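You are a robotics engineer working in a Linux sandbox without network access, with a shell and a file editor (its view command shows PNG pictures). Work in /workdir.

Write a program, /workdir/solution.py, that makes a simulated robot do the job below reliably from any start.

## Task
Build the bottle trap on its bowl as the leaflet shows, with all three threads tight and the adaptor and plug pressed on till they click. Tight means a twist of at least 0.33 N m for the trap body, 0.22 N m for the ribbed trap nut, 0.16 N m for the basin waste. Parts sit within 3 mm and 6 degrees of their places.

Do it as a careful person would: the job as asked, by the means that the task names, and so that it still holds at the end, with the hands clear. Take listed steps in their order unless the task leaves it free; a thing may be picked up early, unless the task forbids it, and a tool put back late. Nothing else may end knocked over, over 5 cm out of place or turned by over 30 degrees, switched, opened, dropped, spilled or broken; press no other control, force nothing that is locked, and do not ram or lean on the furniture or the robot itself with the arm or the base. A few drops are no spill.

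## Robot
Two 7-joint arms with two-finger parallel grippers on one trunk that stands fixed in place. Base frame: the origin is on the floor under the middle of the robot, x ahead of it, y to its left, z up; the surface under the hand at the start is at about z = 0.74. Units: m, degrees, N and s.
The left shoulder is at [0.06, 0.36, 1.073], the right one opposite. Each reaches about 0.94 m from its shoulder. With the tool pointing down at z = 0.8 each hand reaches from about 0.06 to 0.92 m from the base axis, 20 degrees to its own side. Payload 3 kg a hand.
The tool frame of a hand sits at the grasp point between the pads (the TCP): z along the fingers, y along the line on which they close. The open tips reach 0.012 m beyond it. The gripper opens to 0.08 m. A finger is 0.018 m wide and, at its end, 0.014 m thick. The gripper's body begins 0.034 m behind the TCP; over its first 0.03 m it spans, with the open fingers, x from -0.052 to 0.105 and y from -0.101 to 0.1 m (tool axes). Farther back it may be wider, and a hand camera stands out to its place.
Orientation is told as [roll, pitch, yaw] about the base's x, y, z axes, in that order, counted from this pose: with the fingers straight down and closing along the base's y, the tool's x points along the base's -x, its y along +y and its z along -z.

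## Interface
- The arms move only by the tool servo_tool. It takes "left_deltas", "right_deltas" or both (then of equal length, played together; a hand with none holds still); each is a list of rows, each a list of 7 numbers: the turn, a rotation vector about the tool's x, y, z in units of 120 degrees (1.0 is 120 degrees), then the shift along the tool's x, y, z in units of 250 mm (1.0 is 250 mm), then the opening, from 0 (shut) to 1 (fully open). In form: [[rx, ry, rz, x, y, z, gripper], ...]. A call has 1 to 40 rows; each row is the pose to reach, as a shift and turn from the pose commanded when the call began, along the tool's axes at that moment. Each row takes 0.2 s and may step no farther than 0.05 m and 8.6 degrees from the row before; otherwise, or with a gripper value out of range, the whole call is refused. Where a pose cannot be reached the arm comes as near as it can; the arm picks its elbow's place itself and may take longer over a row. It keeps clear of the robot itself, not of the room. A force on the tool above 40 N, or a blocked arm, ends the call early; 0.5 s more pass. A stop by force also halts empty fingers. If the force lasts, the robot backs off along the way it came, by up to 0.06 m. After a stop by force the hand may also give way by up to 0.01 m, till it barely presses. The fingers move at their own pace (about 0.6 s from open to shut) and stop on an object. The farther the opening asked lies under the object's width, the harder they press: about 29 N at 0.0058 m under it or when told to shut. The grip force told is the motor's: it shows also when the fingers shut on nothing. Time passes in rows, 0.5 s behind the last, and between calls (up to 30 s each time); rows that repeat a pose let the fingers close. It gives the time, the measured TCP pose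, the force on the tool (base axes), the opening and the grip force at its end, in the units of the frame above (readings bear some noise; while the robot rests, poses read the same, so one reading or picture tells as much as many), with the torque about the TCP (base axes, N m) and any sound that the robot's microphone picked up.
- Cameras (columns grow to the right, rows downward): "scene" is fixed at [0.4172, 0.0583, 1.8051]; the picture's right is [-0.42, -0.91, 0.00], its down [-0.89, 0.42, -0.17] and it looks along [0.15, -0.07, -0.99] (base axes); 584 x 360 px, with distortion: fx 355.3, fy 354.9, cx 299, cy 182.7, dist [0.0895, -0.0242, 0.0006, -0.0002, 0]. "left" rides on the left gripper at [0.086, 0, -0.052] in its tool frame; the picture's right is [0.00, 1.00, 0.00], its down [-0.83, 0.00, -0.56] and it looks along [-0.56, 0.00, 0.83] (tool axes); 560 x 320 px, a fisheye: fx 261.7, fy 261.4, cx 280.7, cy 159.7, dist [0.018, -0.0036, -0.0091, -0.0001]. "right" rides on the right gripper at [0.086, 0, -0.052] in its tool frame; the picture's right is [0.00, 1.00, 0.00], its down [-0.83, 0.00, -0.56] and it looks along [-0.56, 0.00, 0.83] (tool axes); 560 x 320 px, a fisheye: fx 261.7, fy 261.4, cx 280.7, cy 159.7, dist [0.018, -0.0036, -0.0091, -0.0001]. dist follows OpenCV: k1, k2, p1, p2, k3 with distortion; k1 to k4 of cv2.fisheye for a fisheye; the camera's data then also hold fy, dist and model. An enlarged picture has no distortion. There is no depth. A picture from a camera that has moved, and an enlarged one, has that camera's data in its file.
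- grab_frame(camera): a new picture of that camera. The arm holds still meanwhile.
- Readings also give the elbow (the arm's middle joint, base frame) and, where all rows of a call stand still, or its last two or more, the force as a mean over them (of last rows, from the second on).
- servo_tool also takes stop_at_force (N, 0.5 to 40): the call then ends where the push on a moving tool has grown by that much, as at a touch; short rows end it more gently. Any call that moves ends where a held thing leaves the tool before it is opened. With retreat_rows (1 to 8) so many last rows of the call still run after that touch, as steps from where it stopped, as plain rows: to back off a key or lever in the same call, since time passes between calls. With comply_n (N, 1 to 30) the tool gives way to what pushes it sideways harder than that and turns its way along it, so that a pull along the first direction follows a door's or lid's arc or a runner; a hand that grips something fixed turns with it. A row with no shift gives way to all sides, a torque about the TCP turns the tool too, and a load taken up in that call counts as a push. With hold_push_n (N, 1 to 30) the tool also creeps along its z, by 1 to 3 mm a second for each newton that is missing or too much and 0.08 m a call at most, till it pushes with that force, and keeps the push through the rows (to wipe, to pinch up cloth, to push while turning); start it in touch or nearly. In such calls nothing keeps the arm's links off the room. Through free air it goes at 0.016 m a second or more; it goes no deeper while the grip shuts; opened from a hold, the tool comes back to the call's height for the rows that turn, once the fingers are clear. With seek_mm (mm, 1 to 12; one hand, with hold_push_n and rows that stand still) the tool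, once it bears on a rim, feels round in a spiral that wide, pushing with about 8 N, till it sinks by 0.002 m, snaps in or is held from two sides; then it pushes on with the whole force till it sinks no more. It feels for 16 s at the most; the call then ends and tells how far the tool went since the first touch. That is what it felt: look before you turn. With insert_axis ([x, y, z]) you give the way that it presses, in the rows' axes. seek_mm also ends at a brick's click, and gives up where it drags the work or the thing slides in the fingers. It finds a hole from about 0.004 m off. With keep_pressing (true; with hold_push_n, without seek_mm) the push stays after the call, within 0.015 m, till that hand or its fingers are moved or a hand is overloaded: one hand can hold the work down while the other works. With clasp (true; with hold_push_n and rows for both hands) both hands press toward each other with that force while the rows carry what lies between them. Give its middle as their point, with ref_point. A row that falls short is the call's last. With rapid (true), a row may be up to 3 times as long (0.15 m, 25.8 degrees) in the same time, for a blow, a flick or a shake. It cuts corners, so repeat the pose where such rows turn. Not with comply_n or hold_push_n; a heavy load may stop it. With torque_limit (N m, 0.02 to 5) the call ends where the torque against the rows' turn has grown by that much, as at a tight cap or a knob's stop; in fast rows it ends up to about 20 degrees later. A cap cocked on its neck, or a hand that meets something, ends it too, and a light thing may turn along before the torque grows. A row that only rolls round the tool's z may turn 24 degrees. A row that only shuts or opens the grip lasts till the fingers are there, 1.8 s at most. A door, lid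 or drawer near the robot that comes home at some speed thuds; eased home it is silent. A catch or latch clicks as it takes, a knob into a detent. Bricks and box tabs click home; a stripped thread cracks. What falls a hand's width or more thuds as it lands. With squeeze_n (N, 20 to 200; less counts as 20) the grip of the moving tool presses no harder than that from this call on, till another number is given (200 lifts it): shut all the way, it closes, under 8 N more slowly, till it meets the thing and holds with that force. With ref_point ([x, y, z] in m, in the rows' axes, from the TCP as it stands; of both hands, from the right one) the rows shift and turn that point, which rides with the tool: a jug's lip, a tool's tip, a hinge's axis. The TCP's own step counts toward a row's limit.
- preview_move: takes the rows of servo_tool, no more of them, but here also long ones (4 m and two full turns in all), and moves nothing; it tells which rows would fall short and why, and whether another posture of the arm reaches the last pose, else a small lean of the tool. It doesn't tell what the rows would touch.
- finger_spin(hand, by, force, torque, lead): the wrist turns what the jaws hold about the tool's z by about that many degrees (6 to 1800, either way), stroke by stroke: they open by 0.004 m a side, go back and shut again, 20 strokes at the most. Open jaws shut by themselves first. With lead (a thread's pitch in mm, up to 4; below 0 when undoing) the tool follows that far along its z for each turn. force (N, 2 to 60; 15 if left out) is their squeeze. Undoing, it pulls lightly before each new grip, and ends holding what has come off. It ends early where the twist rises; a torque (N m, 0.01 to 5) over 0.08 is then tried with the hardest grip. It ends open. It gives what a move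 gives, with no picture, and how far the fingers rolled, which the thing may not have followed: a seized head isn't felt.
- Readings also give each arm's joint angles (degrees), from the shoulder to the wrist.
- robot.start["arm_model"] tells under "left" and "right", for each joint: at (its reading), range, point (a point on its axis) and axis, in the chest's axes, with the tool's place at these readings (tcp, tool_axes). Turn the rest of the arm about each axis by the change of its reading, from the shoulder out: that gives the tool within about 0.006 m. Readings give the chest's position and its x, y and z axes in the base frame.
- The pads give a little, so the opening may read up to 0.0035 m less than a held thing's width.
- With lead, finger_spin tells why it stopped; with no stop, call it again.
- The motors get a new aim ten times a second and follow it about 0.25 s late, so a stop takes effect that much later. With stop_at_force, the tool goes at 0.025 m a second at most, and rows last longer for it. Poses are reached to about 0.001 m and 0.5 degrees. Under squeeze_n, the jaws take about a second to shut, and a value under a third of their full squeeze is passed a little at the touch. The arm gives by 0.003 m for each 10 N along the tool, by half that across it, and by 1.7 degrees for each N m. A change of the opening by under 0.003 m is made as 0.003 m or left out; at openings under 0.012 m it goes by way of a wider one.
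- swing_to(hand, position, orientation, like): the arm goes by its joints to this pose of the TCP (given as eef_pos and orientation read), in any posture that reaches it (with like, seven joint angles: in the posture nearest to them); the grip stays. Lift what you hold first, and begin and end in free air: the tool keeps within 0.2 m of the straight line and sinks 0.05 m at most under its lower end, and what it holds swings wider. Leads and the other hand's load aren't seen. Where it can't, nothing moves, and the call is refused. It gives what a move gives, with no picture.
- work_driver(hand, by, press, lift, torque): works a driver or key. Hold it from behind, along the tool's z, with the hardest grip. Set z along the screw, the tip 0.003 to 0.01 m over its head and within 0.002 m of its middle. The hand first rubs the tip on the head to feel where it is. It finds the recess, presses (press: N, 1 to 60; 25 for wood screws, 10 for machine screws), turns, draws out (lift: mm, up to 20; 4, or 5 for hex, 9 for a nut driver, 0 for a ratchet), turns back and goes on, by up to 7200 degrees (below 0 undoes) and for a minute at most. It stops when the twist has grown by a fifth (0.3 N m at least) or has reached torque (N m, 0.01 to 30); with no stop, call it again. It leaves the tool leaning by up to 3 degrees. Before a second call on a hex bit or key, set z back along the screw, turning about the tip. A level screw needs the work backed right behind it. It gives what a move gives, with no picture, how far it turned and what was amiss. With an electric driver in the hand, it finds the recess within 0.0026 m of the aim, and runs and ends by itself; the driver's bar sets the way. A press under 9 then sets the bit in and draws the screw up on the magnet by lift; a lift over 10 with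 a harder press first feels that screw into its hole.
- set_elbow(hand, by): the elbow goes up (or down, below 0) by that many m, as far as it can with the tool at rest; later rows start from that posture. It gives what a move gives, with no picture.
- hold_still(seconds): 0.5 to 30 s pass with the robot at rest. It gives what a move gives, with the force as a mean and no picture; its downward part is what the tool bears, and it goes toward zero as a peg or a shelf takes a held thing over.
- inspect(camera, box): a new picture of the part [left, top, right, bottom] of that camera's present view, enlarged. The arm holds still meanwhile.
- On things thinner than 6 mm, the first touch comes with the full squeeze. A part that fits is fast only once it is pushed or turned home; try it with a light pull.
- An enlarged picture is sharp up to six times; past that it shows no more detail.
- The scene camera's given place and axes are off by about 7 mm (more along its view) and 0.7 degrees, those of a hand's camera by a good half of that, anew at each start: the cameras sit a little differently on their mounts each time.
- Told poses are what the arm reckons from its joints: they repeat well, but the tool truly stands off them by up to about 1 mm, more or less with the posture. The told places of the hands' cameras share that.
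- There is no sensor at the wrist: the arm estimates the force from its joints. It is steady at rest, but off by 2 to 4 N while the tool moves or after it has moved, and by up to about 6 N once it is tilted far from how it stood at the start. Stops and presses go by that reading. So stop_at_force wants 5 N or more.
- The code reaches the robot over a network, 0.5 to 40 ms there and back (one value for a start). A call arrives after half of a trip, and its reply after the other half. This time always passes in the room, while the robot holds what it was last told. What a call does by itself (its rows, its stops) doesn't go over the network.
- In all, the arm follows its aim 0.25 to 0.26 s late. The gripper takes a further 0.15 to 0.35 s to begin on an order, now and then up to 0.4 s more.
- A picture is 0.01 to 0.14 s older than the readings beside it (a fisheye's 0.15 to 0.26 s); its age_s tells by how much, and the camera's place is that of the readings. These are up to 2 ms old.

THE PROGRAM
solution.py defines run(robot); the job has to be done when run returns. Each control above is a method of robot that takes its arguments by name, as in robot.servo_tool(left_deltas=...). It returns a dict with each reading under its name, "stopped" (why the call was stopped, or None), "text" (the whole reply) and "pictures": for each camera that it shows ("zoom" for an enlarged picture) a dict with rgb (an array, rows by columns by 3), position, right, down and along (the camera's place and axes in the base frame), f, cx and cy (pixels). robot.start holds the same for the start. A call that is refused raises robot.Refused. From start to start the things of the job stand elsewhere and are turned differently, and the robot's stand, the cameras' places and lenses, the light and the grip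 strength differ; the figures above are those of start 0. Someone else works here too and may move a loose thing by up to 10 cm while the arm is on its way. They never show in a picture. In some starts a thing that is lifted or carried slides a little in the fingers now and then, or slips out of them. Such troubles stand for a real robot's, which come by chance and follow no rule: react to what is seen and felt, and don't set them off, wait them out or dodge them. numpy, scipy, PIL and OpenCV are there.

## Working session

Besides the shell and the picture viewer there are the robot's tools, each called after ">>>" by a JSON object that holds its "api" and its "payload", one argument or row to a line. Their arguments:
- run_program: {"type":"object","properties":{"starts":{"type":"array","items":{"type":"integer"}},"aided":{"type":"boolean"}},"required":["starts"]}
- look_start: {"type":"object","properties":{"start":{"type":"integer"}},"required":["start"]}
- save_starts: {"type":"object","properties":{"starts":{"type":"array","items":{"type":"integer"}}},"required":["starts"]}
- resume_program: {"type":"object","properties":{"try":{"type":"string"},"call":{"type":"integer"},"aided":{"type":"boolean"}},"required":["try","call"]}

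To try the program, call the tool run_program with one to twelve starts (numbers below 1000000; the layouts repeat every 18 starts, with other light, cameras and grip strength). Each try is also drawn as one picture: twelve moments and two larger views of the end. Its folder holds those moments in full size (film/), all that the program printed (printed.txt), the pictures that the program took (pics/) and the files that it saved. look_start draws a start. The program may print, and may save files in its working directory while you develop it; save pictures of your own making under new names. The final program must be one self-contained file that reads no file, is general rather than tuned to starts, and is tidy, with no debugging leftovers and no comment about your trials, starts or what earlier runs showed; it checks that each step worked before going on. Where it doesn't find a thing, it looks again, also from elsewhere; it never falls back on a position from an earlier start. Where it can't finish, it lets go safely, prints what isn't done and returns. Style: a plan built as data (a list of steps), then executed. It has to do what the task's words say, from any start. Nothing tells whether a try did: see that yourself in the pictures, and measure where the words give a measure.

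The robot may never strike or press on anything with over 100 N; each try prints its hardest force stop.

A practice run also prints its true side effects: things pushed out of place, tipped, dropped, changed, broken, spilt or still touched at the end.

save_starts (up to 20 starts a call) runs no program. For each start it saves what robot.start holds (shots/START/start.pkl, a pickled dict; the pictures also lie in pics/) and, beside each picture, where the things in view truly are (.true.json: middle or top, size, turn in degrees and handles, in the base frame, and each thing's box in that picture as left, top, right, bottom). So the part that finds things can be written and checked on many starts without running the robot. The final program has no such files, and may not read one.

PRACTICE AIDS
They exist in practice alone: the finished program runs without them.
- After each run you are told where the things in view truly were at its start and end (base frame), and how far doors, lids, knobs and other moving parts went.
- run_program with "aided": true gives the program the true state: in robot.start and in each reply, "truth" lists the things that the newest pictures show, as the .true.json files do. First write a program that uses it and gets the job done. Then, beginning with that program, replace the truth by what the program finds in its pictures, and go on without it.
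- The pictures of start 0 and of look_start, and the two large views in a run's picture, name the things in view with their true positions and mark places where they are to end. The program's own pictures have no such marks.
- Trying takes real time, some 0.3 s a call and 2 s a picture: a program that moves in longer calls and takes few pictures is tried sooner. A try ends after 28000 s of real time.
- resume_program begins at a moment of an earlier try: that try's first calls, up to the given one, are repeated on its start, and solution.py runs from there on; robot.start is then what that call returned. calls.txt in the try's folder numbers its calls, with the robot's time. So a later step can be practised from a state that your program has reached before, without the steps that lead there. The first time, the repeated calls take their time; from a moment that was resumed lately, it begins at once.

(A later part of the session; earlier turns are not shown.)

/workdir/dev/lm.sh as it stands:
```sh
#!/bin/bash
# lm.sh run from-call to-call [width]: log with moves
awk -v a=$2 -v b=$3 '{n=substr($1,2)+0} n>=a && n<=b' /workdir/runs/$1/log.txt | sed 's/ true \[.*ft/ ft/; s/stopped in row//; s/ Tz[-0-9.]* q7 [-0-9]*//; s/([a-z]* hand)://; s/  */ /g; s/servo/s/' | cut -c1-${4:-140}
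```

```bash
cd /workdir && dev/lm.sh 035_start210 226 280 150
```

```text
[226 566s] . l s4 [674.9 -16.6 928.7] [ 14.2 -4.3 -29.7] w4.8 g20 F[-0.1 0.9 -1.2] stops so far: 1, the hardest at 40 N
[227 568s] . l s12 [675.2 -17.3 921. ] [ 14.2 -4.3 -29.7] w4.8 g20 F[-0.3 -0.4 1. ] stops so far: 1, the hardest at 40 N | 5 TOUCH
[228 569s] . l s2 [674.4 -16.8 920.8] [ 14.2 -4.3 -29.7] w11.9 g0 F[ 1.4 -0.7 1.1] stops so far: 1, the hardest at 40 N
[229 570s] . l s4 [674.9 -17. 951. ] [ 14.2 -4.4 -29.7] w11.9 g0 F[-1. -0.1 -0.2] stops so far: 1, the hardest at 40 N
[230 572s] . l s8 [677.4 3.9 981.5] [ 0.1 -0.1 -30.2] w11.9 g0 F[-0.7 0.2 -1.8] stops so far: 1, the hardest at 40 N
[231 572s] ov064_slip share 0.86 moved [-0.9 -0.1 0.5] err [ 0.9 -0.6 1.3] tilt 1/180 ft [0.877, 0.88]
[231 572s] done: err [ 0.9 -0.6 1.3] tilt 0/180 ft [0.877, 0.88]
[231 572s] === 9 put the trap nut onto the inlet pipe (try 0) real 1207s cpu 68s
[231 572s] choose nut ('left', -30, 0, [0.26, 0.97, 0.0])
[232 576s] . l s11 [811.2 120.3 837.3] [ -5.3 -9.7 -12.3] w11.9 g0 F[-0.8 -0.1 -0.5] stops so far: 1, the hardest at 40 N
[233 578s] . l s2 [811.2 120.4 837.2] [ -5.3 -9.7 -12.3] w64.9 g0 F[-1.1 0. -0.4] stops so far: 1, the hardest at 40 N
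[234 578s] ov065_nut share 0.75 moved [-0.6 -0.3 0.6] err [ 1. -0.9 1. ] tilt 21/22 ft [0.74, 0.776]
[235 579s] . l s2 [810.9 120.4 812.9] [ -5.3 -9.6 -12.3] w64.9 g0 F[-0.5 1.8 -1.1] stops so far: 1, the hardest at 40 N
[236 583s] . l s19 [811. 120.6 768.2] [ -5.3 -9.7 -12.3] w64.9 g0 F[1.6 1.7 0.5] stops so far: 1, the hardest at 40 N
[237 585s] . l s3 [811. 120.7 768.1] [ -5.3 -9.7 -12.3] w48.3 g32 F[1.4 1. 0. ] stops so far: 1, the hardest at 40 N
[238 586s] . l s4 [810.6 120.7 797.9] [ -5.3 -9.6 -12.3] w48.3 g33 F[ 0.9 -0.1 -0.6] stops so far: 1, the hardest at 40 N
[239 590s] . l s17 [683.7 -1. 965.9] [ 0.3 -30. 16. ] w47.6 g31 F[-0.1 1.1 -2.7] stops so far: 1, the hardest at 40 N
[240 590s] ov066_nut share 0.81 moved [ 1.5 0.1 -0.5] err [ 0.8 -0.6 1.2] tilt 1/2 ft [0.943, 0.966]
[240 590s] ov067_nut share 0.68 moved [-0. -0.1 -0.4] err [-0.7 -0.7 1.3] tilt 1/2 ft [0.943, 0.966]
[240 590s] ov068_pipe share 0.66 moved [ 0.7 -0. 0.1] err [ 2.6 -0.3 0.5] tilt 0/0 ft [0.82, 0.908]
[241 592s] . l s3 [683. -0.6 936.3] [ 0.4 -30.9 15.9] w47.6 g31 F[-0.4 2.6 -1.1] stops so far: 1, the hardest at 40 N
[242 595s] . l s21 [683.3 -1.1 912.1] [ 0.4 -30.8 15.9] w47.6 g31 F[-1.6 -0.2 -0.6] stops so far: 1, the hardest at 40 N | 11 TOUCH
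[243 596s] . l s13 [683.3 -1.3 912.2] [ 0.4 -30.8 15.9] w47.6 g31 F[-1.3 -0.2 -0.2] stops so far: 1, the hardest at 40 N | 3 TOUCH
[244 597s] . l s4 [681.3 -1.4 915.9] [ 0.4 -30.9 15.9] w47.6 g31 F[-0.2 1.4 -3.1] stops so far: 1, the hardest at 40 N
[245 599s] . l s15 [681.4 -1.2 910.8] [ 0.4 -30.8 15.9] w47.6 g31 F[-1.8 0.2 -3.5] stops so far: 1, the hardest at 40 N | 4 TOUCH
[246 600s] . l s4 [684.4 -0.2 914.2] [ 0.4 -30.9 15.9] w47.6 g31 F[-1.1 -0.5 -2.4] stops so far: 1, the hardest at 40 N
[247 601s] . l s14 [684.5 -0.8 912. ] [ 0.4 -30.8 15.9] w47.6 g31 F[-1.8 1.7 -1.6] stops so far: 1, the hardest at 40 N | 4 TOUCH
[248 602s] . l s4 [683.5 -2.4 915.9] [ 0.4 -30.9 15.9] w47.6 g31 F[-1.4 0.9 -1.7] stops so far: 1, the hardest at 40 N
[249 604s] . l s15 [684. -2.5 912.1] [ 0.4 -30.9 15.9] w47.6 g31 F[-0.5 0.2 -1.5] stops so far: 1, the hardest at 40 N | 5 TOUCH
[250 605s] . l s4 [682.6 0.7 916.1] [ 0.4 -30.9 15.9] w47.6 g31 F[-0.7 0.2 -2.9] stops so far: 1, the hardest at 40 N
[251 607s] . l s15 [682.7 0. 912.1] [ 0.4 -30.8 15.9] w47.6 g31 F[-0.7 1.2 -2. ] stops so far: 1, the hardest at 40 N | 4 TOUCH
[252 608s] . l s4 [682.2 1.1 941.6] [ 0.4 -30.8 15.9] w47.6 g31 F[ 0.4 0. -2.1] stops so far: 1, the hardest at 40 N
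[252 608s] MISHAP the trap nut caught on its way down
[252 608s] === 9 put the trap nut onto the inlet pipe (try 1) real 1304s cpu 70s
[253 610s] . l s5 [683. -0.1 966.2] [ 0.4 -30.9 15.9] w47.6 g31 F[-1.7 0.9 -2.7] stops so far: 1, the hardest at 40 N
[254 610s] ov069_nut share 0.79 moved [ 0.6 -0.1 0.2] err [ 0.9 -0.7 1.7] tilt 0/1 ft [0.944, 0.966]
[254 610s] ov070_nut share 0.78 moved [-0. -0.1 0.2] err [ 0.3 -0.7 1.7] tilt 0/1 ft [0.944, 0.966]
[254 610s] ov071_pipe share 0.60 moved [ 0.4 -0.7 0.1] err [ 3.1 -0.8 0.5] tilt 0/0 ft [0.82, 0.908]
[255 612s] . l s3 [682.5 -2. 937.5] [ 0.4 -30.8 15.9] w47.6 g31 F[-0.6 1.9 -1.5] stops so far: 1, the hardest at 40 N
[256 614s] . l s22 [683.7 -1.3 912.2] [ 0.4 -31.1 15.9] w47.6 g31 F[ 0.7 1.7 -0.7] stops so far: 1, the hardest at 40 N | 12 TOUCH
[257 616s] . l s13 [683.7 -1.5 912.2] [ 0.4 -31.1 15.9] w47.6 g31 F[-0.2 0.8 -1.4] stops so far: 1, the hardest at 40 N | 3 TOUCH
[258 617s] . l s4 [682.7 -0.7 915.9] [ 0.4 -31.1 15.9] w47.6 g31 F[-0.3 0.7 -1.8] stops so far: 1, the hardest at 40 N
[259 618s] . l s15 [682. -1.7 910.9] [ 0.4 -31.1 15.9] w47.6 g30 F[-1.1 0.7 0.3] stops so far: 1, the hardest at 40 N | 4 TOUCH
[260 619s] . l s4 [684. -1.2 914.7] [ 0.4 -31.1 15.9] w47.6 g31 F[-0.8 1. -1.6] stops so far: 1, the hardest at 40 N
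[261 620s] . l s14 [684.1 -1.4 912. ] [ 0.4 -31.1 15.9] w47.6 g32 F[ 0.2 1.6 -0.6] stops so far: 1, the hardest at 40 N | 3 TOUCH
[262 622s] . l s4 [683.1 -3.3 915.5] [ 0.4 -31.1 15.9] w47.6 g31 F[ 1. 0.6 -2.4] stops so far: 1, the hardest at 40 N
[263 623s] . l s15 [683. -2.9 912. ] [ 0.4 -31.1 15.9] w47.6 g31 F[-0.9 2.3 -1.6] stops so far: 1, the hardest at 40 N | 4 TOUCH
[264 624s] . l s4 [682. -0.1 915.7] [ 0.4 -31.1 15.9] w47.6 g31 F[-0.2 -1.1 -2. ] stops so far: 1, the hardest at 40 N
[265 626s] . l s15 [681.9 -0.4 911. ] [ 0.4 -31.1 15.9] w47.6 g31 F[-0.2 0.7 -0.4] stops so far: 1, the hardest at 40 N | 4 TOUCH
[266 627s] . l s4 [681.8 -0.6 940.5] [ 0.4 -31.1 15.9] w47.6 g31 F[-1.2 1.8 -2.8] stops so far: 1, the hardest at 40 N
[266 627s] MISHAP the trap nut caught on its way down
[266 627s] === 9 put the trap nut onto the inlet pipe (try 2) real 1371s cpu 71s
[267 629s] . l s6 [683. -0.3 967.3] [ 0.5 -31. 0.8] w47.6 g31 F[-0.1 0.2 -3. ] stops so far: 1, the hardest at 40 N
[268 629s] ov072_nut share 0.79 moved [ 0.2 0.3 -0.1] err [ 0.5 -0.6 1.7] tilt 0/1 ft [0.946, 0.967]
[268 629s] ov073_nut share 0.77 moved [ 0. 0.2 -0.1] err [ 0.3 -0.7 1.7] tilt 0/1 ft [0.946, 0.967]
[268 629s] ov074_pipe share 0.62 moved [-0.2 0. 0.1] err [ 3.1 -0.8 0.5] tilt 0/0 ft [0.82, 0.908]
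[269 631s] . l s3 [683. -0.4 936.8] [ 0.6 -31. 0.8] w47.6 g31 F[-1. -0.2 -1.2] stops so far: 1, the hardest at 40 N
[270 634s] . l s21 [683.4 -0.9 911.9] [ 0.4 -31.1 0.8] w47.6 g31 F[-1.2 0.1 -0.1] stops so far: 1, the hardest at 40 N | 12 TOUCH
[271 635s] . l s13 [683.1 -0.6 911.9] [ 0.2 -31.1 0.9] w47.6 g31 F[-0.6 -0.9 0.4] stops so far: 1, the hardest at 40 N | 3 TOUCH
[272 636s] . l s4 [681.8 0. 915.7] [ 0.2 -31.2 0.9] w47.6 g31 F[-1.6 -0.4 -2.4] stops so far: 1, the hardest at 40 N
[273 638s] . l s14 [681.9 -0.6 911.1] [ 0.2 -31.2 0.9] w47.6 g31 F[-1.6 0.6 -0.8] stops so far: 1, the hardest at 40 N | 4 TOUCH
[274 639s] . l s4 [684.2 -0.4 915. ] [ 0.2 -31.2 0.9] w47.6 g31 F[-1.9 0.5 -3. ] stops so far: 1, the hardest at 40 N
[275 640s] . l s14 [684.3 -0.8 912.1] [ 0.2 -31.1 0.9] w47.6 g31 F[-1.7 1.2 -1.4] stops so far: 1, the hardest at 40 N | 4 TOUCH
[276 641s] . l s4 [682.8 -1.7 915.4] [ 0.2 -31.2 0.9] w47.6 g31 F[-1.7 0.5 -2.3] stops so far: 1, the hardest at 40 N
[277 643s] . l s15 [682.8 -2. 912.2] [ 0.3 -31.2 0.9] w47.6 g31 F[ 0.1 1.5 -1.8] stops so far: 1, the hardest at 40 N | 4 TOUCH
[278 644s] . l s4 [682.4 1.5 915.8] [ 0.2 -31.2 0.9] w47.6 g31 F[-1.6 0.9 -2.4] stops so far: 1, the hardest at 40 N
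[279 645s] . l s15 [682.8 1.1 912.3] [ 0. -31.3 1. ] w47.6 g31 F[-0.5 1.1 -2. ] stops so far: 1, the hardest at 40 N | 4 TOUCH
[280 646s] . l s3 [682.7 1.3 942.2] [ 0.2 -31. 0.9] w47.6 g31 F[-1.4 0.5 -3.3] stops so far: 1, the hardest at 40 N
[280 646s] MISHAP the trap nut caught on its way down
[280 646s] END real 1444s cpu 72s
```

```bash
cd /workdir && ls && wc -l src/* && cat build.sh && cat dev/cfg.json && cat src/a_geometry.py src/b_parts.py
```

```text
__pycache__
base0.py
base1.py
build.sh
dev
last.sh
m1.py
mont.py
pics
runs
shots
solution.py
src
start0
view
  226 src/a_geometry.py
   61 src/b_parts.py
  255 src/c_vision.py
  216 src/d_arms.py
  150 src/e_bench.py
  554 src/f_job.py
  179 src/g_plan.py
 1641 total
#!/bin/bash
# build.sh [dev]: concatenates src/*.py (+ dev/tail.py) into solution.py
cd /workdir; python3 - "$@" <<'P'
import glob,sys
fs=sorted(glob.glob('src/[a-z]_*.py'))+(['dev/'+a+'.py' for a in sys.argv[1:]])
open('solution.py','w').write('\n\n\n'.join(open(f).read().strip('\n') for f in fs)+'\n')
P
python3 -m py_compile solution.py && wc -l solution.py; python3 -m pyflakes solution.py 2>/dev/null | head
{"mishaps": 7, "keep": 1, "resume": {"468": {"state": "030_start19/state8.pkl", "patch": "bench.lose(step.name, step.seat(bench))", "stop": "put the trap nut onto the inlet pipe"}, "212": {"state": "030_start25/state1.pkl", "patch": "bench.lose(step.name, step.seat(bench))", "stop": "put the dip tube onto the bowl"}}}from collections import Counter
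from contextlib import suppress
from copy import copy
from dataclasses import dataclass, replace
from functools import lru_cache

import cv2
import numpy as np
from scipy.optimize import least_squares
from scipy.spatial.transform import Rotation

# ---------------------------------------------------------------- poses (4 x 4, metres)

MM = 0.001
UP = np.array([0.0, 0.0, 1.0])


def shift(*offset):
    pose = np.eye(4)
    pose[:3, 3] = offset
    return pose


def turn(axis, degrees):
    pose = np.eye(4)
    pose[:3, :3] = Rotation.from_euler(axis, degrees, degrees=True).as_matrix()
    return pose


DOWN = turn("y", 180)


def twist(six):
    """The pose made of a shift and a rotation vector."""
    pose = shift(*six[:3])
    pose[:3, :3] = Rotation.from_rotvec(six[3:]).as_matrix()
    return pose


def untwist(pose):
    return np.r_[pose[:3, 3], Rotation.from_matrix(pose[:3, :3]).as_rotvec()]


def inverse(pose):
    return np.linalg.inv(pose)


def apply(pose, points):
    return points @ pose[:3, :3].T + pose[:3, 3]


def moved_to(pose, position):
    pose = pose.copy()
    pose[:3, 3] = position
    return pose


def raised(pose, height):
    return shift(0, 0, height) @ pose


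def aligned(pose, target):
    """The pose moved onto the target's axis and foot with the least turn."""
    swing = Rotation.align_vectors([target[:3, 2]], [pose[:3, 2]])[0].as_rotvec()
    return moved_to(twist([0, 0, 0, *swing]) @ pose, target[:3, 3])


def upright(pose, point):
    """The pose set straight up about a point of its own."""
    straight = aligned(pose, np.eye(4))
    return moved_to(straight, apply(pose, point) - apply(straight, point))


def apart(first, second):
    """The distance and the degrees between two poses."""
    change = untwist(inverse(first) @ second)
    return length(change[:3]), np.degrees(length(change[3:]))


def near(first, second, distance, degrees):
    return all(np.less(apart(first, second), (distance, degrees)))


def between(first, second, share):
    return first @ twist(share * untwist(inverse(first) @ second))


def length(vectors):
    return np.linalg.norm(vectors, axis=-1)


def unit(vectors):
    return vectors / np.maximum(length(vectors), 1e-12)[..., None]


def tilt(pose):
    """Degrees between a pose's z axis and the vertical."""
    return np.degrees(np.arccos(np.clip(pose[2, 2], -1, 1)))


def lattice(*axes):
    return np.stack(np.meshgrid(*axes, indexing="ij"), -1).reshape(-1, len(axes))


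def span(start, end, step):
    """Evenly spread values or points from start to end, no farther apart than step."""
    return np.linspace(start, end, 1 + int(np.ceil(np.linalg.norm(np.subtract(end, start)) / step)))


# ---------------------------------------------------------------- shapes (given in mm)

class Lathe:
    """A solid of revolution, from the corners (radius, height) of its cross-section."""
    GRAIN = 0.1 * MM

    def __init__(self, *section, place=np.eye(4)):
        self.section, self.place = np.array(section) * MM, place
        self.sides = list(zip(self.section, np.roll(self.section, -1, 0)))
        cut = np.zeros((1000, 400), np.uint8)
        cv2.fillPoly(cut, [np.int32(np.round(self.section / self.GRAIN)) + (0, 20)], 1)
        self.core = cv2.erode(cut, np.ones((5, 5))) > 0
        rings = np.vstack([span(a, b, 3 * MM) for a, b in self.sides])
        self.skin = apply(place, np.vstack([self.circle(r, z)[0] for r, z in rings]))
        self.rims = [self.circle(r, z) for r, z in self.section if r > 0]

    @staticmethod
    def circle(radius, height):
        count = 1 + int(2 * np.pi * radius / (2.5 * MM))
        angle = 2 * np.pi * np.arange(count) / count
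        cos, sin = np.cos(angle), np.sin(angle)
        return np.c_[radius * cos, radius * sin, np.full(count, height)], np.c_[-sin, cos, 0 * cos]

    def contains(self, points):
        x, y, z = (apply(inverse(self.place), points) / self.GRAIN).T
        return self.core[np.clip(z + 20.5, 0, 999).astype(int), np.minimum(np.hypot(x, y) + 0.5, 399).astype(int)].T

    def lines(self, eye):
        """Points and directions of the rims and of the outline as seen from eye."""
        x, y, z = apply(inverse(self.place), eye)
        lines = list(self.rims)
        for (r0, z0), (r1, z1) in self.sides:
            if z1 - z0 > 3 * MM:
                cosine = (r0 + (z - z0) * (r1 - r0) / (z1 - z0)) / max(np.hypot(x, y), MM)
                for angle in np.arctan2(y, x) + np.arccos([cosine] if abs(cosine) < 1 else []) * [[1], [-1]]:
                    for cos, sin in zip(np.cos(angle), np.sin(angle)):
                        lines.append(segment([r0 * cos, r0 * sin, z0], [r1 * cos, r1 * sin, z1], 2 * MM))
        points, directions = map(np.vstack, zip(*lines))
        return apply(self.place, points), directions @ self.place[:3, :3].T


class Box:
    """A block between two corners."""

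    def __init__(self, low, high, place=np.eye(4), grain=3):
        self.low, self.high, self.place = np.array(low) * MM, np.array(high) * MM, place
        corners = lattice(*zip(self.low, self.high))
        step = max(3 * MM, length(self.high - self.low) / 60)
        edges = [segment(a, b, step) for a in corners for b in corners if (b > a).sum() == (b != a).sum() == 1]
        self.edges = [np.vstack(part) for part in zip(*edges)]
        points = lattice(*(span(a, b, grain * MM) for a, b in zip(self.low, self.high)))
        self.skin = apply(place, points[((points == self.low) | (points == self.high)).any(1)])

    def contains(self, points):
        points = apply(inverse(self.place), points)
        return ((points > self.low + 0.2 * MM) & (points < self.high - 0.2 * MM)).all(-1)

    def lines(self, eye):
        return apply(self.place, self.edges[0]), self.edges[1] @ self.place[:3, :3].T


def segment(start, end, step):
    points = span(start, end, step)
    return (points[1:] + points[:-1]) / 2, unit(np.diff(points, axis=0))


class Shape:
    """A rigid thing made of solids. Its origin is the middle of its foot."""
    RAY = np.cumsum(np.geomspace(0.4, 4.5, 64)) * MM

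    def __init__(self, *solids):
        self.solids = solids
        self.skin = np.vstack([solid.skin for solid in solids])
        self.height = solids[0].skin[:, 2].max()
        self.middle = UP * self.height / 2
        self.radius = length(self.skin - self.middle).max()
        self.round = len(solids) == 1
        self.sketches = {}

    def resting(self, leaning):
        """Poses on a level surface through the origin: each stable one, and with leaning also slanted ones."""
        radii, heights = self.solids[0].section.T

        def stance(slant):
            return np.max(radii * np.sin(np.radians(slant)) - (heights - self.middle[2]) * np.cos(np.radians(slant)))

        slants = [0, 180] + [a for a in range(1, 180) if stance(a - 1) > stance(a) <= stance(a + 1)] + leaning
        poses = []
        for slant in slants:
            rolls = [0] if self.round or slant in (0, 180) else [-80, 80]
            for bearing in range(0, 360, 360 if self.round and slant in (0, 180) else 15):
                poses += [shift(0, 0, stance(slant)) @ turn("z", bearing) @ turn("y", slant) @ turn("z", roll)
                          @ shift(*-self.middle) for roll in rolls]
        return poses

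    def hides(self, points, eye):
        """Which points this shape covers from eye."""
        rays = unit(eye - points)
        begin = np.maximum(((self.middle - points) * rays).sum(1) - self.radius, 0)
        probes = points[:, None] + rays[:, None] * (begin[:, None] + self.RAY)[..., None]
        return np.any([solid.contains(probes).any(1) for solid in self.solids], axis=0)

    def edges(self, eye):
        points, directions = map(np.vstack, zip(*(solid.lines(eye) for solid in self.solids)))
        seen = ~self.hides(points, eye)
        return points[seen], directions[seen]

    def sketch(self, eye):
        """A thinned set of edges, shared between similar views."""
        x, y, z = eye - self.middle
        bearing = np.degrees(np.arctan2(y, x))
        key = (0 if self.round else 10 * round(bearing / 10), 4 * round(np.degrees(np.arctan2(np.hypot(x, y), z)) / 4),
               2 ** (round(2 * np.log2(length(eye - self.middle))) / 2))
        if key not in self.sketches:
            edges = self.edges(self.middle + (turn("z", key[0]) @ turn("y", key[1]))[:3, 2] * key[2])
            self.sketches[key] = [part[::1 + len(part) // 130] for part in edges]
        return [apply(turn("z", bearing if self.round else 0), part) for part in self.sketches[key]]
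# ---------------------------------------------------------------- the kit

TABLE = 0.74
WHITE = (-0.45, -0.4, 0.04), (2, 0.06, 0.5)
GREY = (-1.4, -0.4, 0.06), (0.25, 0.06, 0.5)
BLACK = (-3, -0.4, -0.1), (-0.4, 0.15, 0.6)
CHROME = (-0.9, -0.4, 0.05), (2, 0.06, 0.6)
BLUE = (-1.5, -1.5, 0.35), (1, -0.15, 2)
RED = (-1.5, 0.25, -0.4), (1, 2, 0.4)


@dataclass(frozen=True)
class Part:
    """tint bounds its lightness, redness and blueness against the board. top and foot are the bands
    (radius, height in mm) that the jaws take from either end; a ring is pinched at the radius wall.
    A part with no foot band is the same either way up."""
    title: str
    tint: tuple
    shape: Shape
    top: tuple = None
    foot: tuple = None
    wall: float = None

    def looks_like(self, tints):
        return ((self.tint[0] < tints) & (tints < self.tint[1])).all(-1)


PARTS = {
    "bowl": Part("bowl", WHITE, Shape(Lathe((21.5, 12), (27, 12.5), (27, 39.4), (24, 39.4), (24, 51), (21.5, 51)))),
    "cone": Part("cone seal", BLUE, Shape(Lathe((17.4, 0), (19, 0), (20, 5.1), (16.5, 5.1), (16.5, 0.9))), wall=16.6),
    "slip": Part("slip ring", RED, Shape(Lathe((17.1, 0), (19.9, 0), (19.9, 3.7), (17, 3.7), (16.1, 1.3))),
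                 top=(20, 3.5), wall=16.6),
    "adaptor": Part("adaptor", BLACK, Shape(Lathe(
        (16.3, 0), (21, 0), (21, 21.5), (24.4, 21.5), (24.4, 35.1), (20, 35.1), (20, 21.7), (12.9, 21.7), (12.9, 18.1),
        (16.3, 18.1))), top=(24.4, 28), foot=(21, 6)),
    "seal": Part("bowl seal", BLACK, Shape(Lathe((24.3, 0.2), (28, 0.2), (28, 2.5), (24.3, 2.5))), wall=24.5),
    "pipe": Part("inlet pipe", WHITE, Shape(Lathe((13.9, 0), (16.1, 0), (16.1, 87.1), (13.9, 87.1))), top=(16, 73)),
    "body": Part("trap body", WHITE, Shape(
        Lathe((25.5, 0), (28.4, 0), (28.4, 14.1), (27.6, 14.1), (27.6, 52), (20, 60), (20, 75.9), (17.3, 75.9),
              (17.3, 59.2), (25.5, 51)),
        Lathe((14, 22), (16.6, 22), (16.6, 42), (19.3, 42), (19.3, 56), (15.7, 56), (15.7, 44.3), (14, 44.3),
              place=shift(0, 0, 0.035) @ turn("y", 90))), top=(20, 70), foot=(28.4, 5)),
    "dip": Part("dip tube", GREY, Shape(Lathe(
        (10.6, 0), (13, 0), (13, 32), (23.5, 32), (23.5, 33.8), (16, 33.8), (16, 47.5), (12.5, 47.5), (12.5, 34.4),
        (10.6, 34.4))), top=(16, 45.5), foot=(13, 8)),
    "waste": Part("basin waste", CHROME, Shape(Lathe(
        (17.6, 0), (20.2, 0), (20.2, 45.7), (29.1, 45.7), (29.1, 47.1), (19, 47.1), (17.6, 44.1))),
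        top=(29.1, 45), foot=(20.2, 8)),
    "nut": Part("trap nut", WHITE, Shape(Lathe(
        (20.9, 0), (24.5, 0), (24.5, 18.7), (16.2, 18.7), (16.2, 17), (20.9, 17))), top=(24.4, 15), foot=(24.4, 4)),
    "plug": Part("plug", CHROME, Shape(Lathe(
        (0, 0), (6.3, 0), (6.3, 23.8), (26, 23.8), (26, 30.9), (23.5, 33.5), (0, 33.5))), top=(26, 32), foot=(6.3, 8)),
}

# The board's origin is the foot of its bowl. Each ring is laid out on a peg.
BOARD = Shape(Box((-183, -430, -12), (113, 430, 0)), Box((-183, 423, 0), (113, 430, 9)),
              Box((-183, -430, 0), (113, -423, 9)), Box((-50, 325, 0), (-10, 365, 27)))
PEGS = [Lathe((0, 0), (base, 0), (base, 9), (boss, 9), (boss, 12.4), (0, 12.4), place=shift(x * MM, y * MM, 0))
        for x, y, base, boss in ((-110, 250, 25.8, 22.4), (-110, -150, 17.8, 15), (60, 150, 17.8, 15))]
SOCKET = Lathe((27, 0), (36, 0), (36, 10), (27, 10))
LEAFLET = Box((-8, -218, 0), (8, 218, 315), place=turn("y", 30))
```

```bash
cd /workdir && cat src/c_vision.py
```

```text
# ---------------------------------------------------------------- seeing

def gradient(layers, blur):
    """Each pixel's slope in whichever layer is the steepest there."""
    layers = cv2.GaussianBlur(layers, (0, 0), blur)
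    slopes = np.stack([cv2.Sobel(layers, -1, 1, 0), cv2.Sobel(layers, -1, 0, 1)], -1)
    return np.take_along_axis(slopes, length(slopes).argmax(2)[..., None, None], 2)[:, :, 0]


class Picture:
    """A hand camera's picture, kept as distances to the nearest edge of each direction."""
    DIRECTIONS = 12

    def __init__(self, data, camera):
        self.camera, self.rgb = camera, data["rgb"]
        self.told = np.eye(4)
        self.told[:3] = np.c_[data["right"], data["down"], data["along"], data["position"]]
        self.focus, self.centre, self.fisheye = float(data["f"]), (float(data["cx"]), float(data["cy"])), data.get("dist")
        self.size = self.rgb.shape[1::-1]
        self.tints = cv2.blur(np.log(self.rgb + np.float32(5)) @ np.float32([[0.33, 1, 0], [0.33, -1, -1], [0.33, 0, 1]]), (3, 3))
        light = np.sqrt(self.rgb + np.float32(10)) @ np.float32([[0.33, 0.6], [0.33, 0], [0.33, -0.6]])
        fine, broad = (gradient(light, blur * (1 if self.fisheye is None else 0.6)) for blur in (1.2, 3.5))
        floor = max(0.3, 3 * np.percentile(length(fine), 30))
        crisp = length(fine) - length(broad) > floor / 2
        dx, dy = np.moveaxis(np.int16(200 * fine), 2, 0).copy()
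        self.edge = crisp & (cv2.Canny(dx, dy, 200 * floor, 320 * floor, L2gradient=True) > 0)
        self.direction = np.arctan2(dy, dx) / np.pi * self.DIRECTIONS
        self.distance = self.distances(self.edge)

    def distances(self, edge):
        layers, half = np.full((self.DIRECTIONS, *edge.shape), 255, np.uint8), self.DIRECTIONS / 2
        for k, layer in enumerate(layers):
            alike = edge & (np.abs((self.direction - k + half) % self.DIRECTIONS - half) < 1.2)
            layer[1:-1, 1:-1] = 4 * np.minimum(cv2.distanceTransform(np.uint8(~alike), cv2.DIST_L2, 3), 63)[1:-1, 1:-1]
        return layers

    def only(self, part, wood):
        """The picture with just the edges that border on the part's colour."""
        picture, coloured = copy(self), np.uint8(part.looks_like(self.tints - self.colour(wood)))
        picture.distance = self.distances(self.edge & (cv2.dilate(coloured, np.ones((7, 7))) > 0))
        return picture

    @property
    def pose(self):
        return self.told @ twist(self.camera.error)

    def project(self, points, offsets=None):
        """Columns and rows of these points; with offsets, one set for each."""
        pose = self.pose
        local = np.float32(pose[:3, :3].T @ (np.atleast_2d(points) - pose[:3, 3]).T)
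        if offsets is not None:
            local = local[:, None] + np.float32(offsets @ pose[:3, :3]).T[..., None]
        if self.fisheye is None:
            gain = self.focus / np.maximum(local[2], MM)
        else:
            aside = np.hypot(local[0], local[1]) + 1e-9
            angle = np.arctan2(aside, local[2])
            gain = self.focus * angle * np.polyval([*self.fisheye[::-1], 1], angle ** 2) / aside
        return local[0] * gain + self.centre[0], local[1] * gain + self.centre[1]

    def pixels(self, points):
        return np.stack(self.project(points), -1)

    def read(self, layers, u, v, layer=0):
        """The values of a stack of layers at these columns and rows."""
        u, v = (np.clip(x + 0.5, 0, size - 1).astype(np.int32) for x, size in zip((u, v), self.size))
        return layers.take((layer * self.size[1] + v) * self.size[0] + u)

    def shows(self, points, margin=0.0):
        pixels, margin = self.pixels(points), 2 + margin * self.scale(points)[..., None]
        return ((pixels > margin) & (pixels < np.subtract(self.size, 1) - margin)).all(-1)

    def scale(self, points):
        """Pixels to a metre at these points."""
        return self.focus / length(points - self.pose[:3, 3])

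    def normals(self, points, directions):
        """The picture's directions across these edges, and the layers that hold such edges."""
        normals = unit(self.pixels(points + 0.2 * MM * directions) - self.pixels(points))[:, ::-1] * (1, -1)
        angles = np.arctan2(normals[:, 1], normals[:, 0])
        return normals, np.int32(np.round(angles / np.pi * self.DIRECTIONS) % self.DIRECTIONS)

    def likeness(self, shape, pose, offsets, slack):
        """For each offset of the pose, the share of the shape's edges that the picture has too."""
        points, directions = shape.sketch(apply(inverse(pose), self.pose[:3, 3]))
        points, directions = apply(pose, points), directions @ pose[:3, :3].T
        gaps = self.read(self.distance, *self.project(points, offsets), self.normals(points, directions)[1])
        limit = min(250, int(4 + 4 * slack * self.scale(pose[:3, 3])))
        return 1 - np.minimum(gaps, limit).mean(1) / limit

    def colour(self, points):
        """The usual lightness, redness and blueness at those of the points that are in view, else all over."""
        u, v = self.pixels(points)[self.shows(points)].round().astype(int).T
        return np.median(self.tints[v, u] if len(u) > 5 else self.tints[::8, ::8].reshape(-1, 3), 0)

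    def pairs(self, shape, pose, covers, reach):
        """The shape's edge points in view, their normals, and the nearest edge pixel across each."""
        eye = self.pose[:3, 3]
        points, directions = shape.edges(apply(inverse(pose), eye))
        points, directions = apply(pose, points), directions @ pose[:3, :3].T
        seen = self.shows(points)
        for other, place in covers:
            seen[seen] = ~other.hides(apply(inverse(place), points[seen]), apply(inverse(place), eye))
        points, (normals, layers) = points[seen], self.normals(points[seen], directions[seen])
        steps = np.arange(0, 1.5 + reach * self.scale(pose[:3, 3]), 0.5)
        probes = np.round(self.pixels(points)[:, None] + normals[:, None] * np.c_[steps, -steps].reshape(-1, 1))
        hits = self.read(self.distance, probes[..., 0], probes[..., 1], layers[:, None]) == 0
        return points, normals, probes[np.arange(len(points)), hits.argmax(1)], hits.any(1)


@dataclass
class Camera:
    """How far a hand camera sits from its told place, as a twist in its own axes."""
    error: np.ndarray


def firmness(shifts, turns, frame=np.eye(4)):
    """How hard a fit holds on to a pose that may be off by so many mm along, and degrees about, the frame's axes."""
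    axes = np.kron(np.eye(2), frame[:3, :3])
    return axes * np.r_[np.full(3, shifts) * MM, np.radians(np.full(3, turns))] ** -2.0 @ axes.T


def fit(shape, pose, pictures, stiffness, covers=(), reaches=(2.5, 1.6, 1.0, 0.7)):
    """Move the shape till its edges lie on those of the pictures; gives the share that does, and the pose."""
    change, share = np.zeros(6), 0.0
    for reach in np.multiply(reaches, MM):
        middle = apply(pose, shape.middle)
        slopes, misses, count = [], [], 0
        for picture in pictures:
            points, normals, targets, matched = picture.pairs(shape, pose, covers, reach)
            count += len(points)
            points, normals, targets = points[matched], normals[matched], targets[matched]
            pixels, scale = picture.pixels(points), picture.scale(middle)
            pull = np.stack([((picture.pixels(points + 0.2 * MM * axis) - pixels) * normals).sum(1)
                             for axis in np.eye(3)], 1) / (0.2 * MM * scale)
            slopes.append(np.c_[pull, np.cross(points - middle, pull)])
            misses.append(((targets - pixels) * normals).sum(1) / scale)
        slopes, misses = np.vstack(slopes), np.concatenate(misses)
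        if len(misses) < 20:
            return 0.0, pose
        step = np.zeros(6)
        for _ in range(5):
            weights = (1 + ((misses - slopes @ step) / (0.6 * reach)) ** 2) ** -2 / MM ** 2
            step = np.linalg.solve(slopes.T * weights @ slopes + stiffness, slopes.T @ (weights * misses) - stiffness @ change)
        change += step
        pose = shift(*middle) @ twist(step) @ shift(*-middle) @ pose
        share = (np.abs(misses - slopes @ step) < 0.7 * reach).sum() / count
    return share, pose


def level(reach, step):
    """Level offsets of up to reach."""
    return lattice(*[span(-reach, reach, step)] * 2, [0])


def slide(shape, poses, picture, offsets, slack):
    """Each pose moved by the offset at which it best matches the picture, with that match."""
    scores = [picture.likeness(shape, pose, offsets, slack) for pose in poses]
    return [(score.max(), shift(*offsets[score.argmax()]) @ pose, picture) for score, pose in zip(scores, poses)]


def sound(shape, pose, picture, pictures, depth, step):
    """The pose moved along one picture's line of sight to where it best matches all of them."""
    sight = unit(apply(pose, shape.middle) - picture.pose[:3, 3])
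    offsets = (span(-depth, depth, step)[:, None, None] * sight + level(step / 2, step / 2)).reshape(-1, 3)
    scores = sum(other.likeness(shape, pose, offsets, step) for other in pictures)
    return shift(*offsets[scores.argmax()]) @ pose


def best_of(matches, count):
    return sorted(matches, key=lambda match: -match[0])[:count]


def depths(shape, pose, picture, reach):
    """The pose moved nearer and farther along the picture's line of sight."""
    sight = unit(apply(pose, shape.middle) - picture.pose[:3, 3])
    return [shift(*depth * sight) @ pose for depth in sorted(span(-reach, reach, 3 * MM), key=abs)]


def match(shape, guesses, picture, covers, offsets, stiffness):
    """The share and pose of the shape's best match in one close picture, from these guesses moved by these offsets.
    Of two matches that are about as good, the one nearer to the first guess wins."""
    starts = [pose for _, pose, _ in best_of(slide(shape, guesses, picture, offsets, 1.5 * MM), 6)]

    def best(poses):
        return max((fit(shape, pose, [picture], stiffness, covers) for pose in poses),
                   key=lambda found: found[0] - min(0.1, 10 * length((found[1] - guesses[0])[:3, 3])))

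    found = best(guesses[:1] + starts)
    return best([found[1], *depths(shape, found[1], picture, 3 * MM)[1:]]) if len(offsets) > 1 else found


def hunt(part, stances, pictures, places, wood, taken):
    """Where a part may be round these places, away from those that are taken: shares and poses, the best first."""
    shape, starts, found = part.shape, [], []
    for place in places:
        views = [picture for picture in pictures if picture.shows(place, 0.02)]
        for picture in sorted(views, key=lambda view: -view.scale(place) * (1 + view.shows(place, 0.07)))[:2]:
            poses = [shift(*place) @ stance for stance in stances]
            starts += best_of(slide(shape, poses, picture, level(0.045, 3 * MM), 3 * MM), 4)
    starts = [start for start in starts if not taken(apply(start[1], shape.middle))]
    for _, pose, picture in best_of(starts, 6 if len(stances) == 1 else 14):
        views = [view for view in pictures if view is picture or view.shows(apply(pose, shape.middle), 0.025)]
        pose = fit(shape, sound(shape, pose, picture, views, 20 * MM, 2 * MM), views, firmness(8, 10), reaches=(4, 3, 2, 1.5))[1]
        shares = [0.0]
        for view in views:
            share, seen = fit(shape, pose, [view], firmness((1, 1, 0.3), 1), reaches=(2, 1.2, 1.0))
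            if share > 0.3 and part.looks_like(view.colour(apply(seen, shape.skin)) - view.colour(wood)):
                shares.append(share)
        shares.sort(reverse=True)
        found.append((np.mean(shares[:2]) if len(views) > 1 else 0.8 * shares[0], pose))
    found = best_of(found, len(found))
    middles = [apply(pose, shape.middle) for _, pose in found]
    return [find for k, find in enumerate(found) if all(length(middles[k] - middle) > 0.02 for middle in middles[:k])]


def find_board(pictures):
    """The share and pose of the board's best match in wide pictures."""
    guesses = [shift(0.63, 0, TABLE + 0.012) @ turn("z", bearing) for bearing in range(-12, 13, 3)]
    starts = [start for picture in pictures
              for start in best_of(slide(BOARD, guesses, picture, level(0.25, 7 * MM), 7 * MM), 2)]
    share, pose = best_of([fit(BOARD, pose, pictures, firmness((20, 20, 0.1), (0.01, 0.01, 3)), reaches=(10, 7, 5, 4))
                           for _, pose, _ in starts], 1)[0]
    return share, aligned(pose, shift(*pose[:2, 3], TABLE + 0.012))


def find_leaflet(pictures, board):
    """The leaflet's pose behind the board: where its sheet is the palest against what lies round it."""
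    sheet = apply(LEAFLET.place, lattice([0], span(-0.2, 0.2, 0.04), span(0.005, 0.15, 0.03)))
    sheet = sheet[(sheet[:, 2] < 0.01) | (np.abs(sheet[:, 1]) > 0.19)]
    around = sheet + np.where(sheet[:, 2:] < 0.01, [-0.015, 0, 0], np.sign(sheet) * [0, 0.02, 0])
    offsets = lattice(span(0.11, 0.3, 0.005), span(-0.3, 0.3, 0.005), [-0.012])
    matches = []
    for bearing in range(-9, 10, 3):
        pose = board @ turn("z", bearing)
        score = sum(sign * picture.read(np.log(picture.rgb[..., 2] + 20.0), *picture.project(apply(pose, points), offsets)).mean(1)
                    for picture in pictures for sign, points in ((1, sheet), (-1, around)))
        matches.append((score.max() / len(pictures), shift(*offsets[score.argmax()]) @ pose))
    return best_of(matches, 1)[0]


def calibrate(camera, sightings, height):
    """Find a camera's mount from where one fixed point seemed to be in its pictures; gives that point."""
    local = [apply(inverse(picture.pose), point) for picture, point in sightings]

    def misses(unknown):
        error, point = unknown[:6], unknown[6:]
        gaps = [apply(inverse(picture.told @ twist(error)), point) - seen
                for (picture, _), seen in zip(sightings, local)]
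        return np.r_[np.ravel(gaps / (np.array([0.3, 0.3, 1.0]) * MM)), (point[2] - height) / MM,
                     error / [6 * MM, 6 * MM, 15 * MM, 0.015, 0.015, 0.015]]

    solution = least_squares(misses, np.r_[camera.error, sightings[0][1]], loss="soft_l1", x_scale=MM).x
    camera.error = solution[:6]
    return solution[6:]
```

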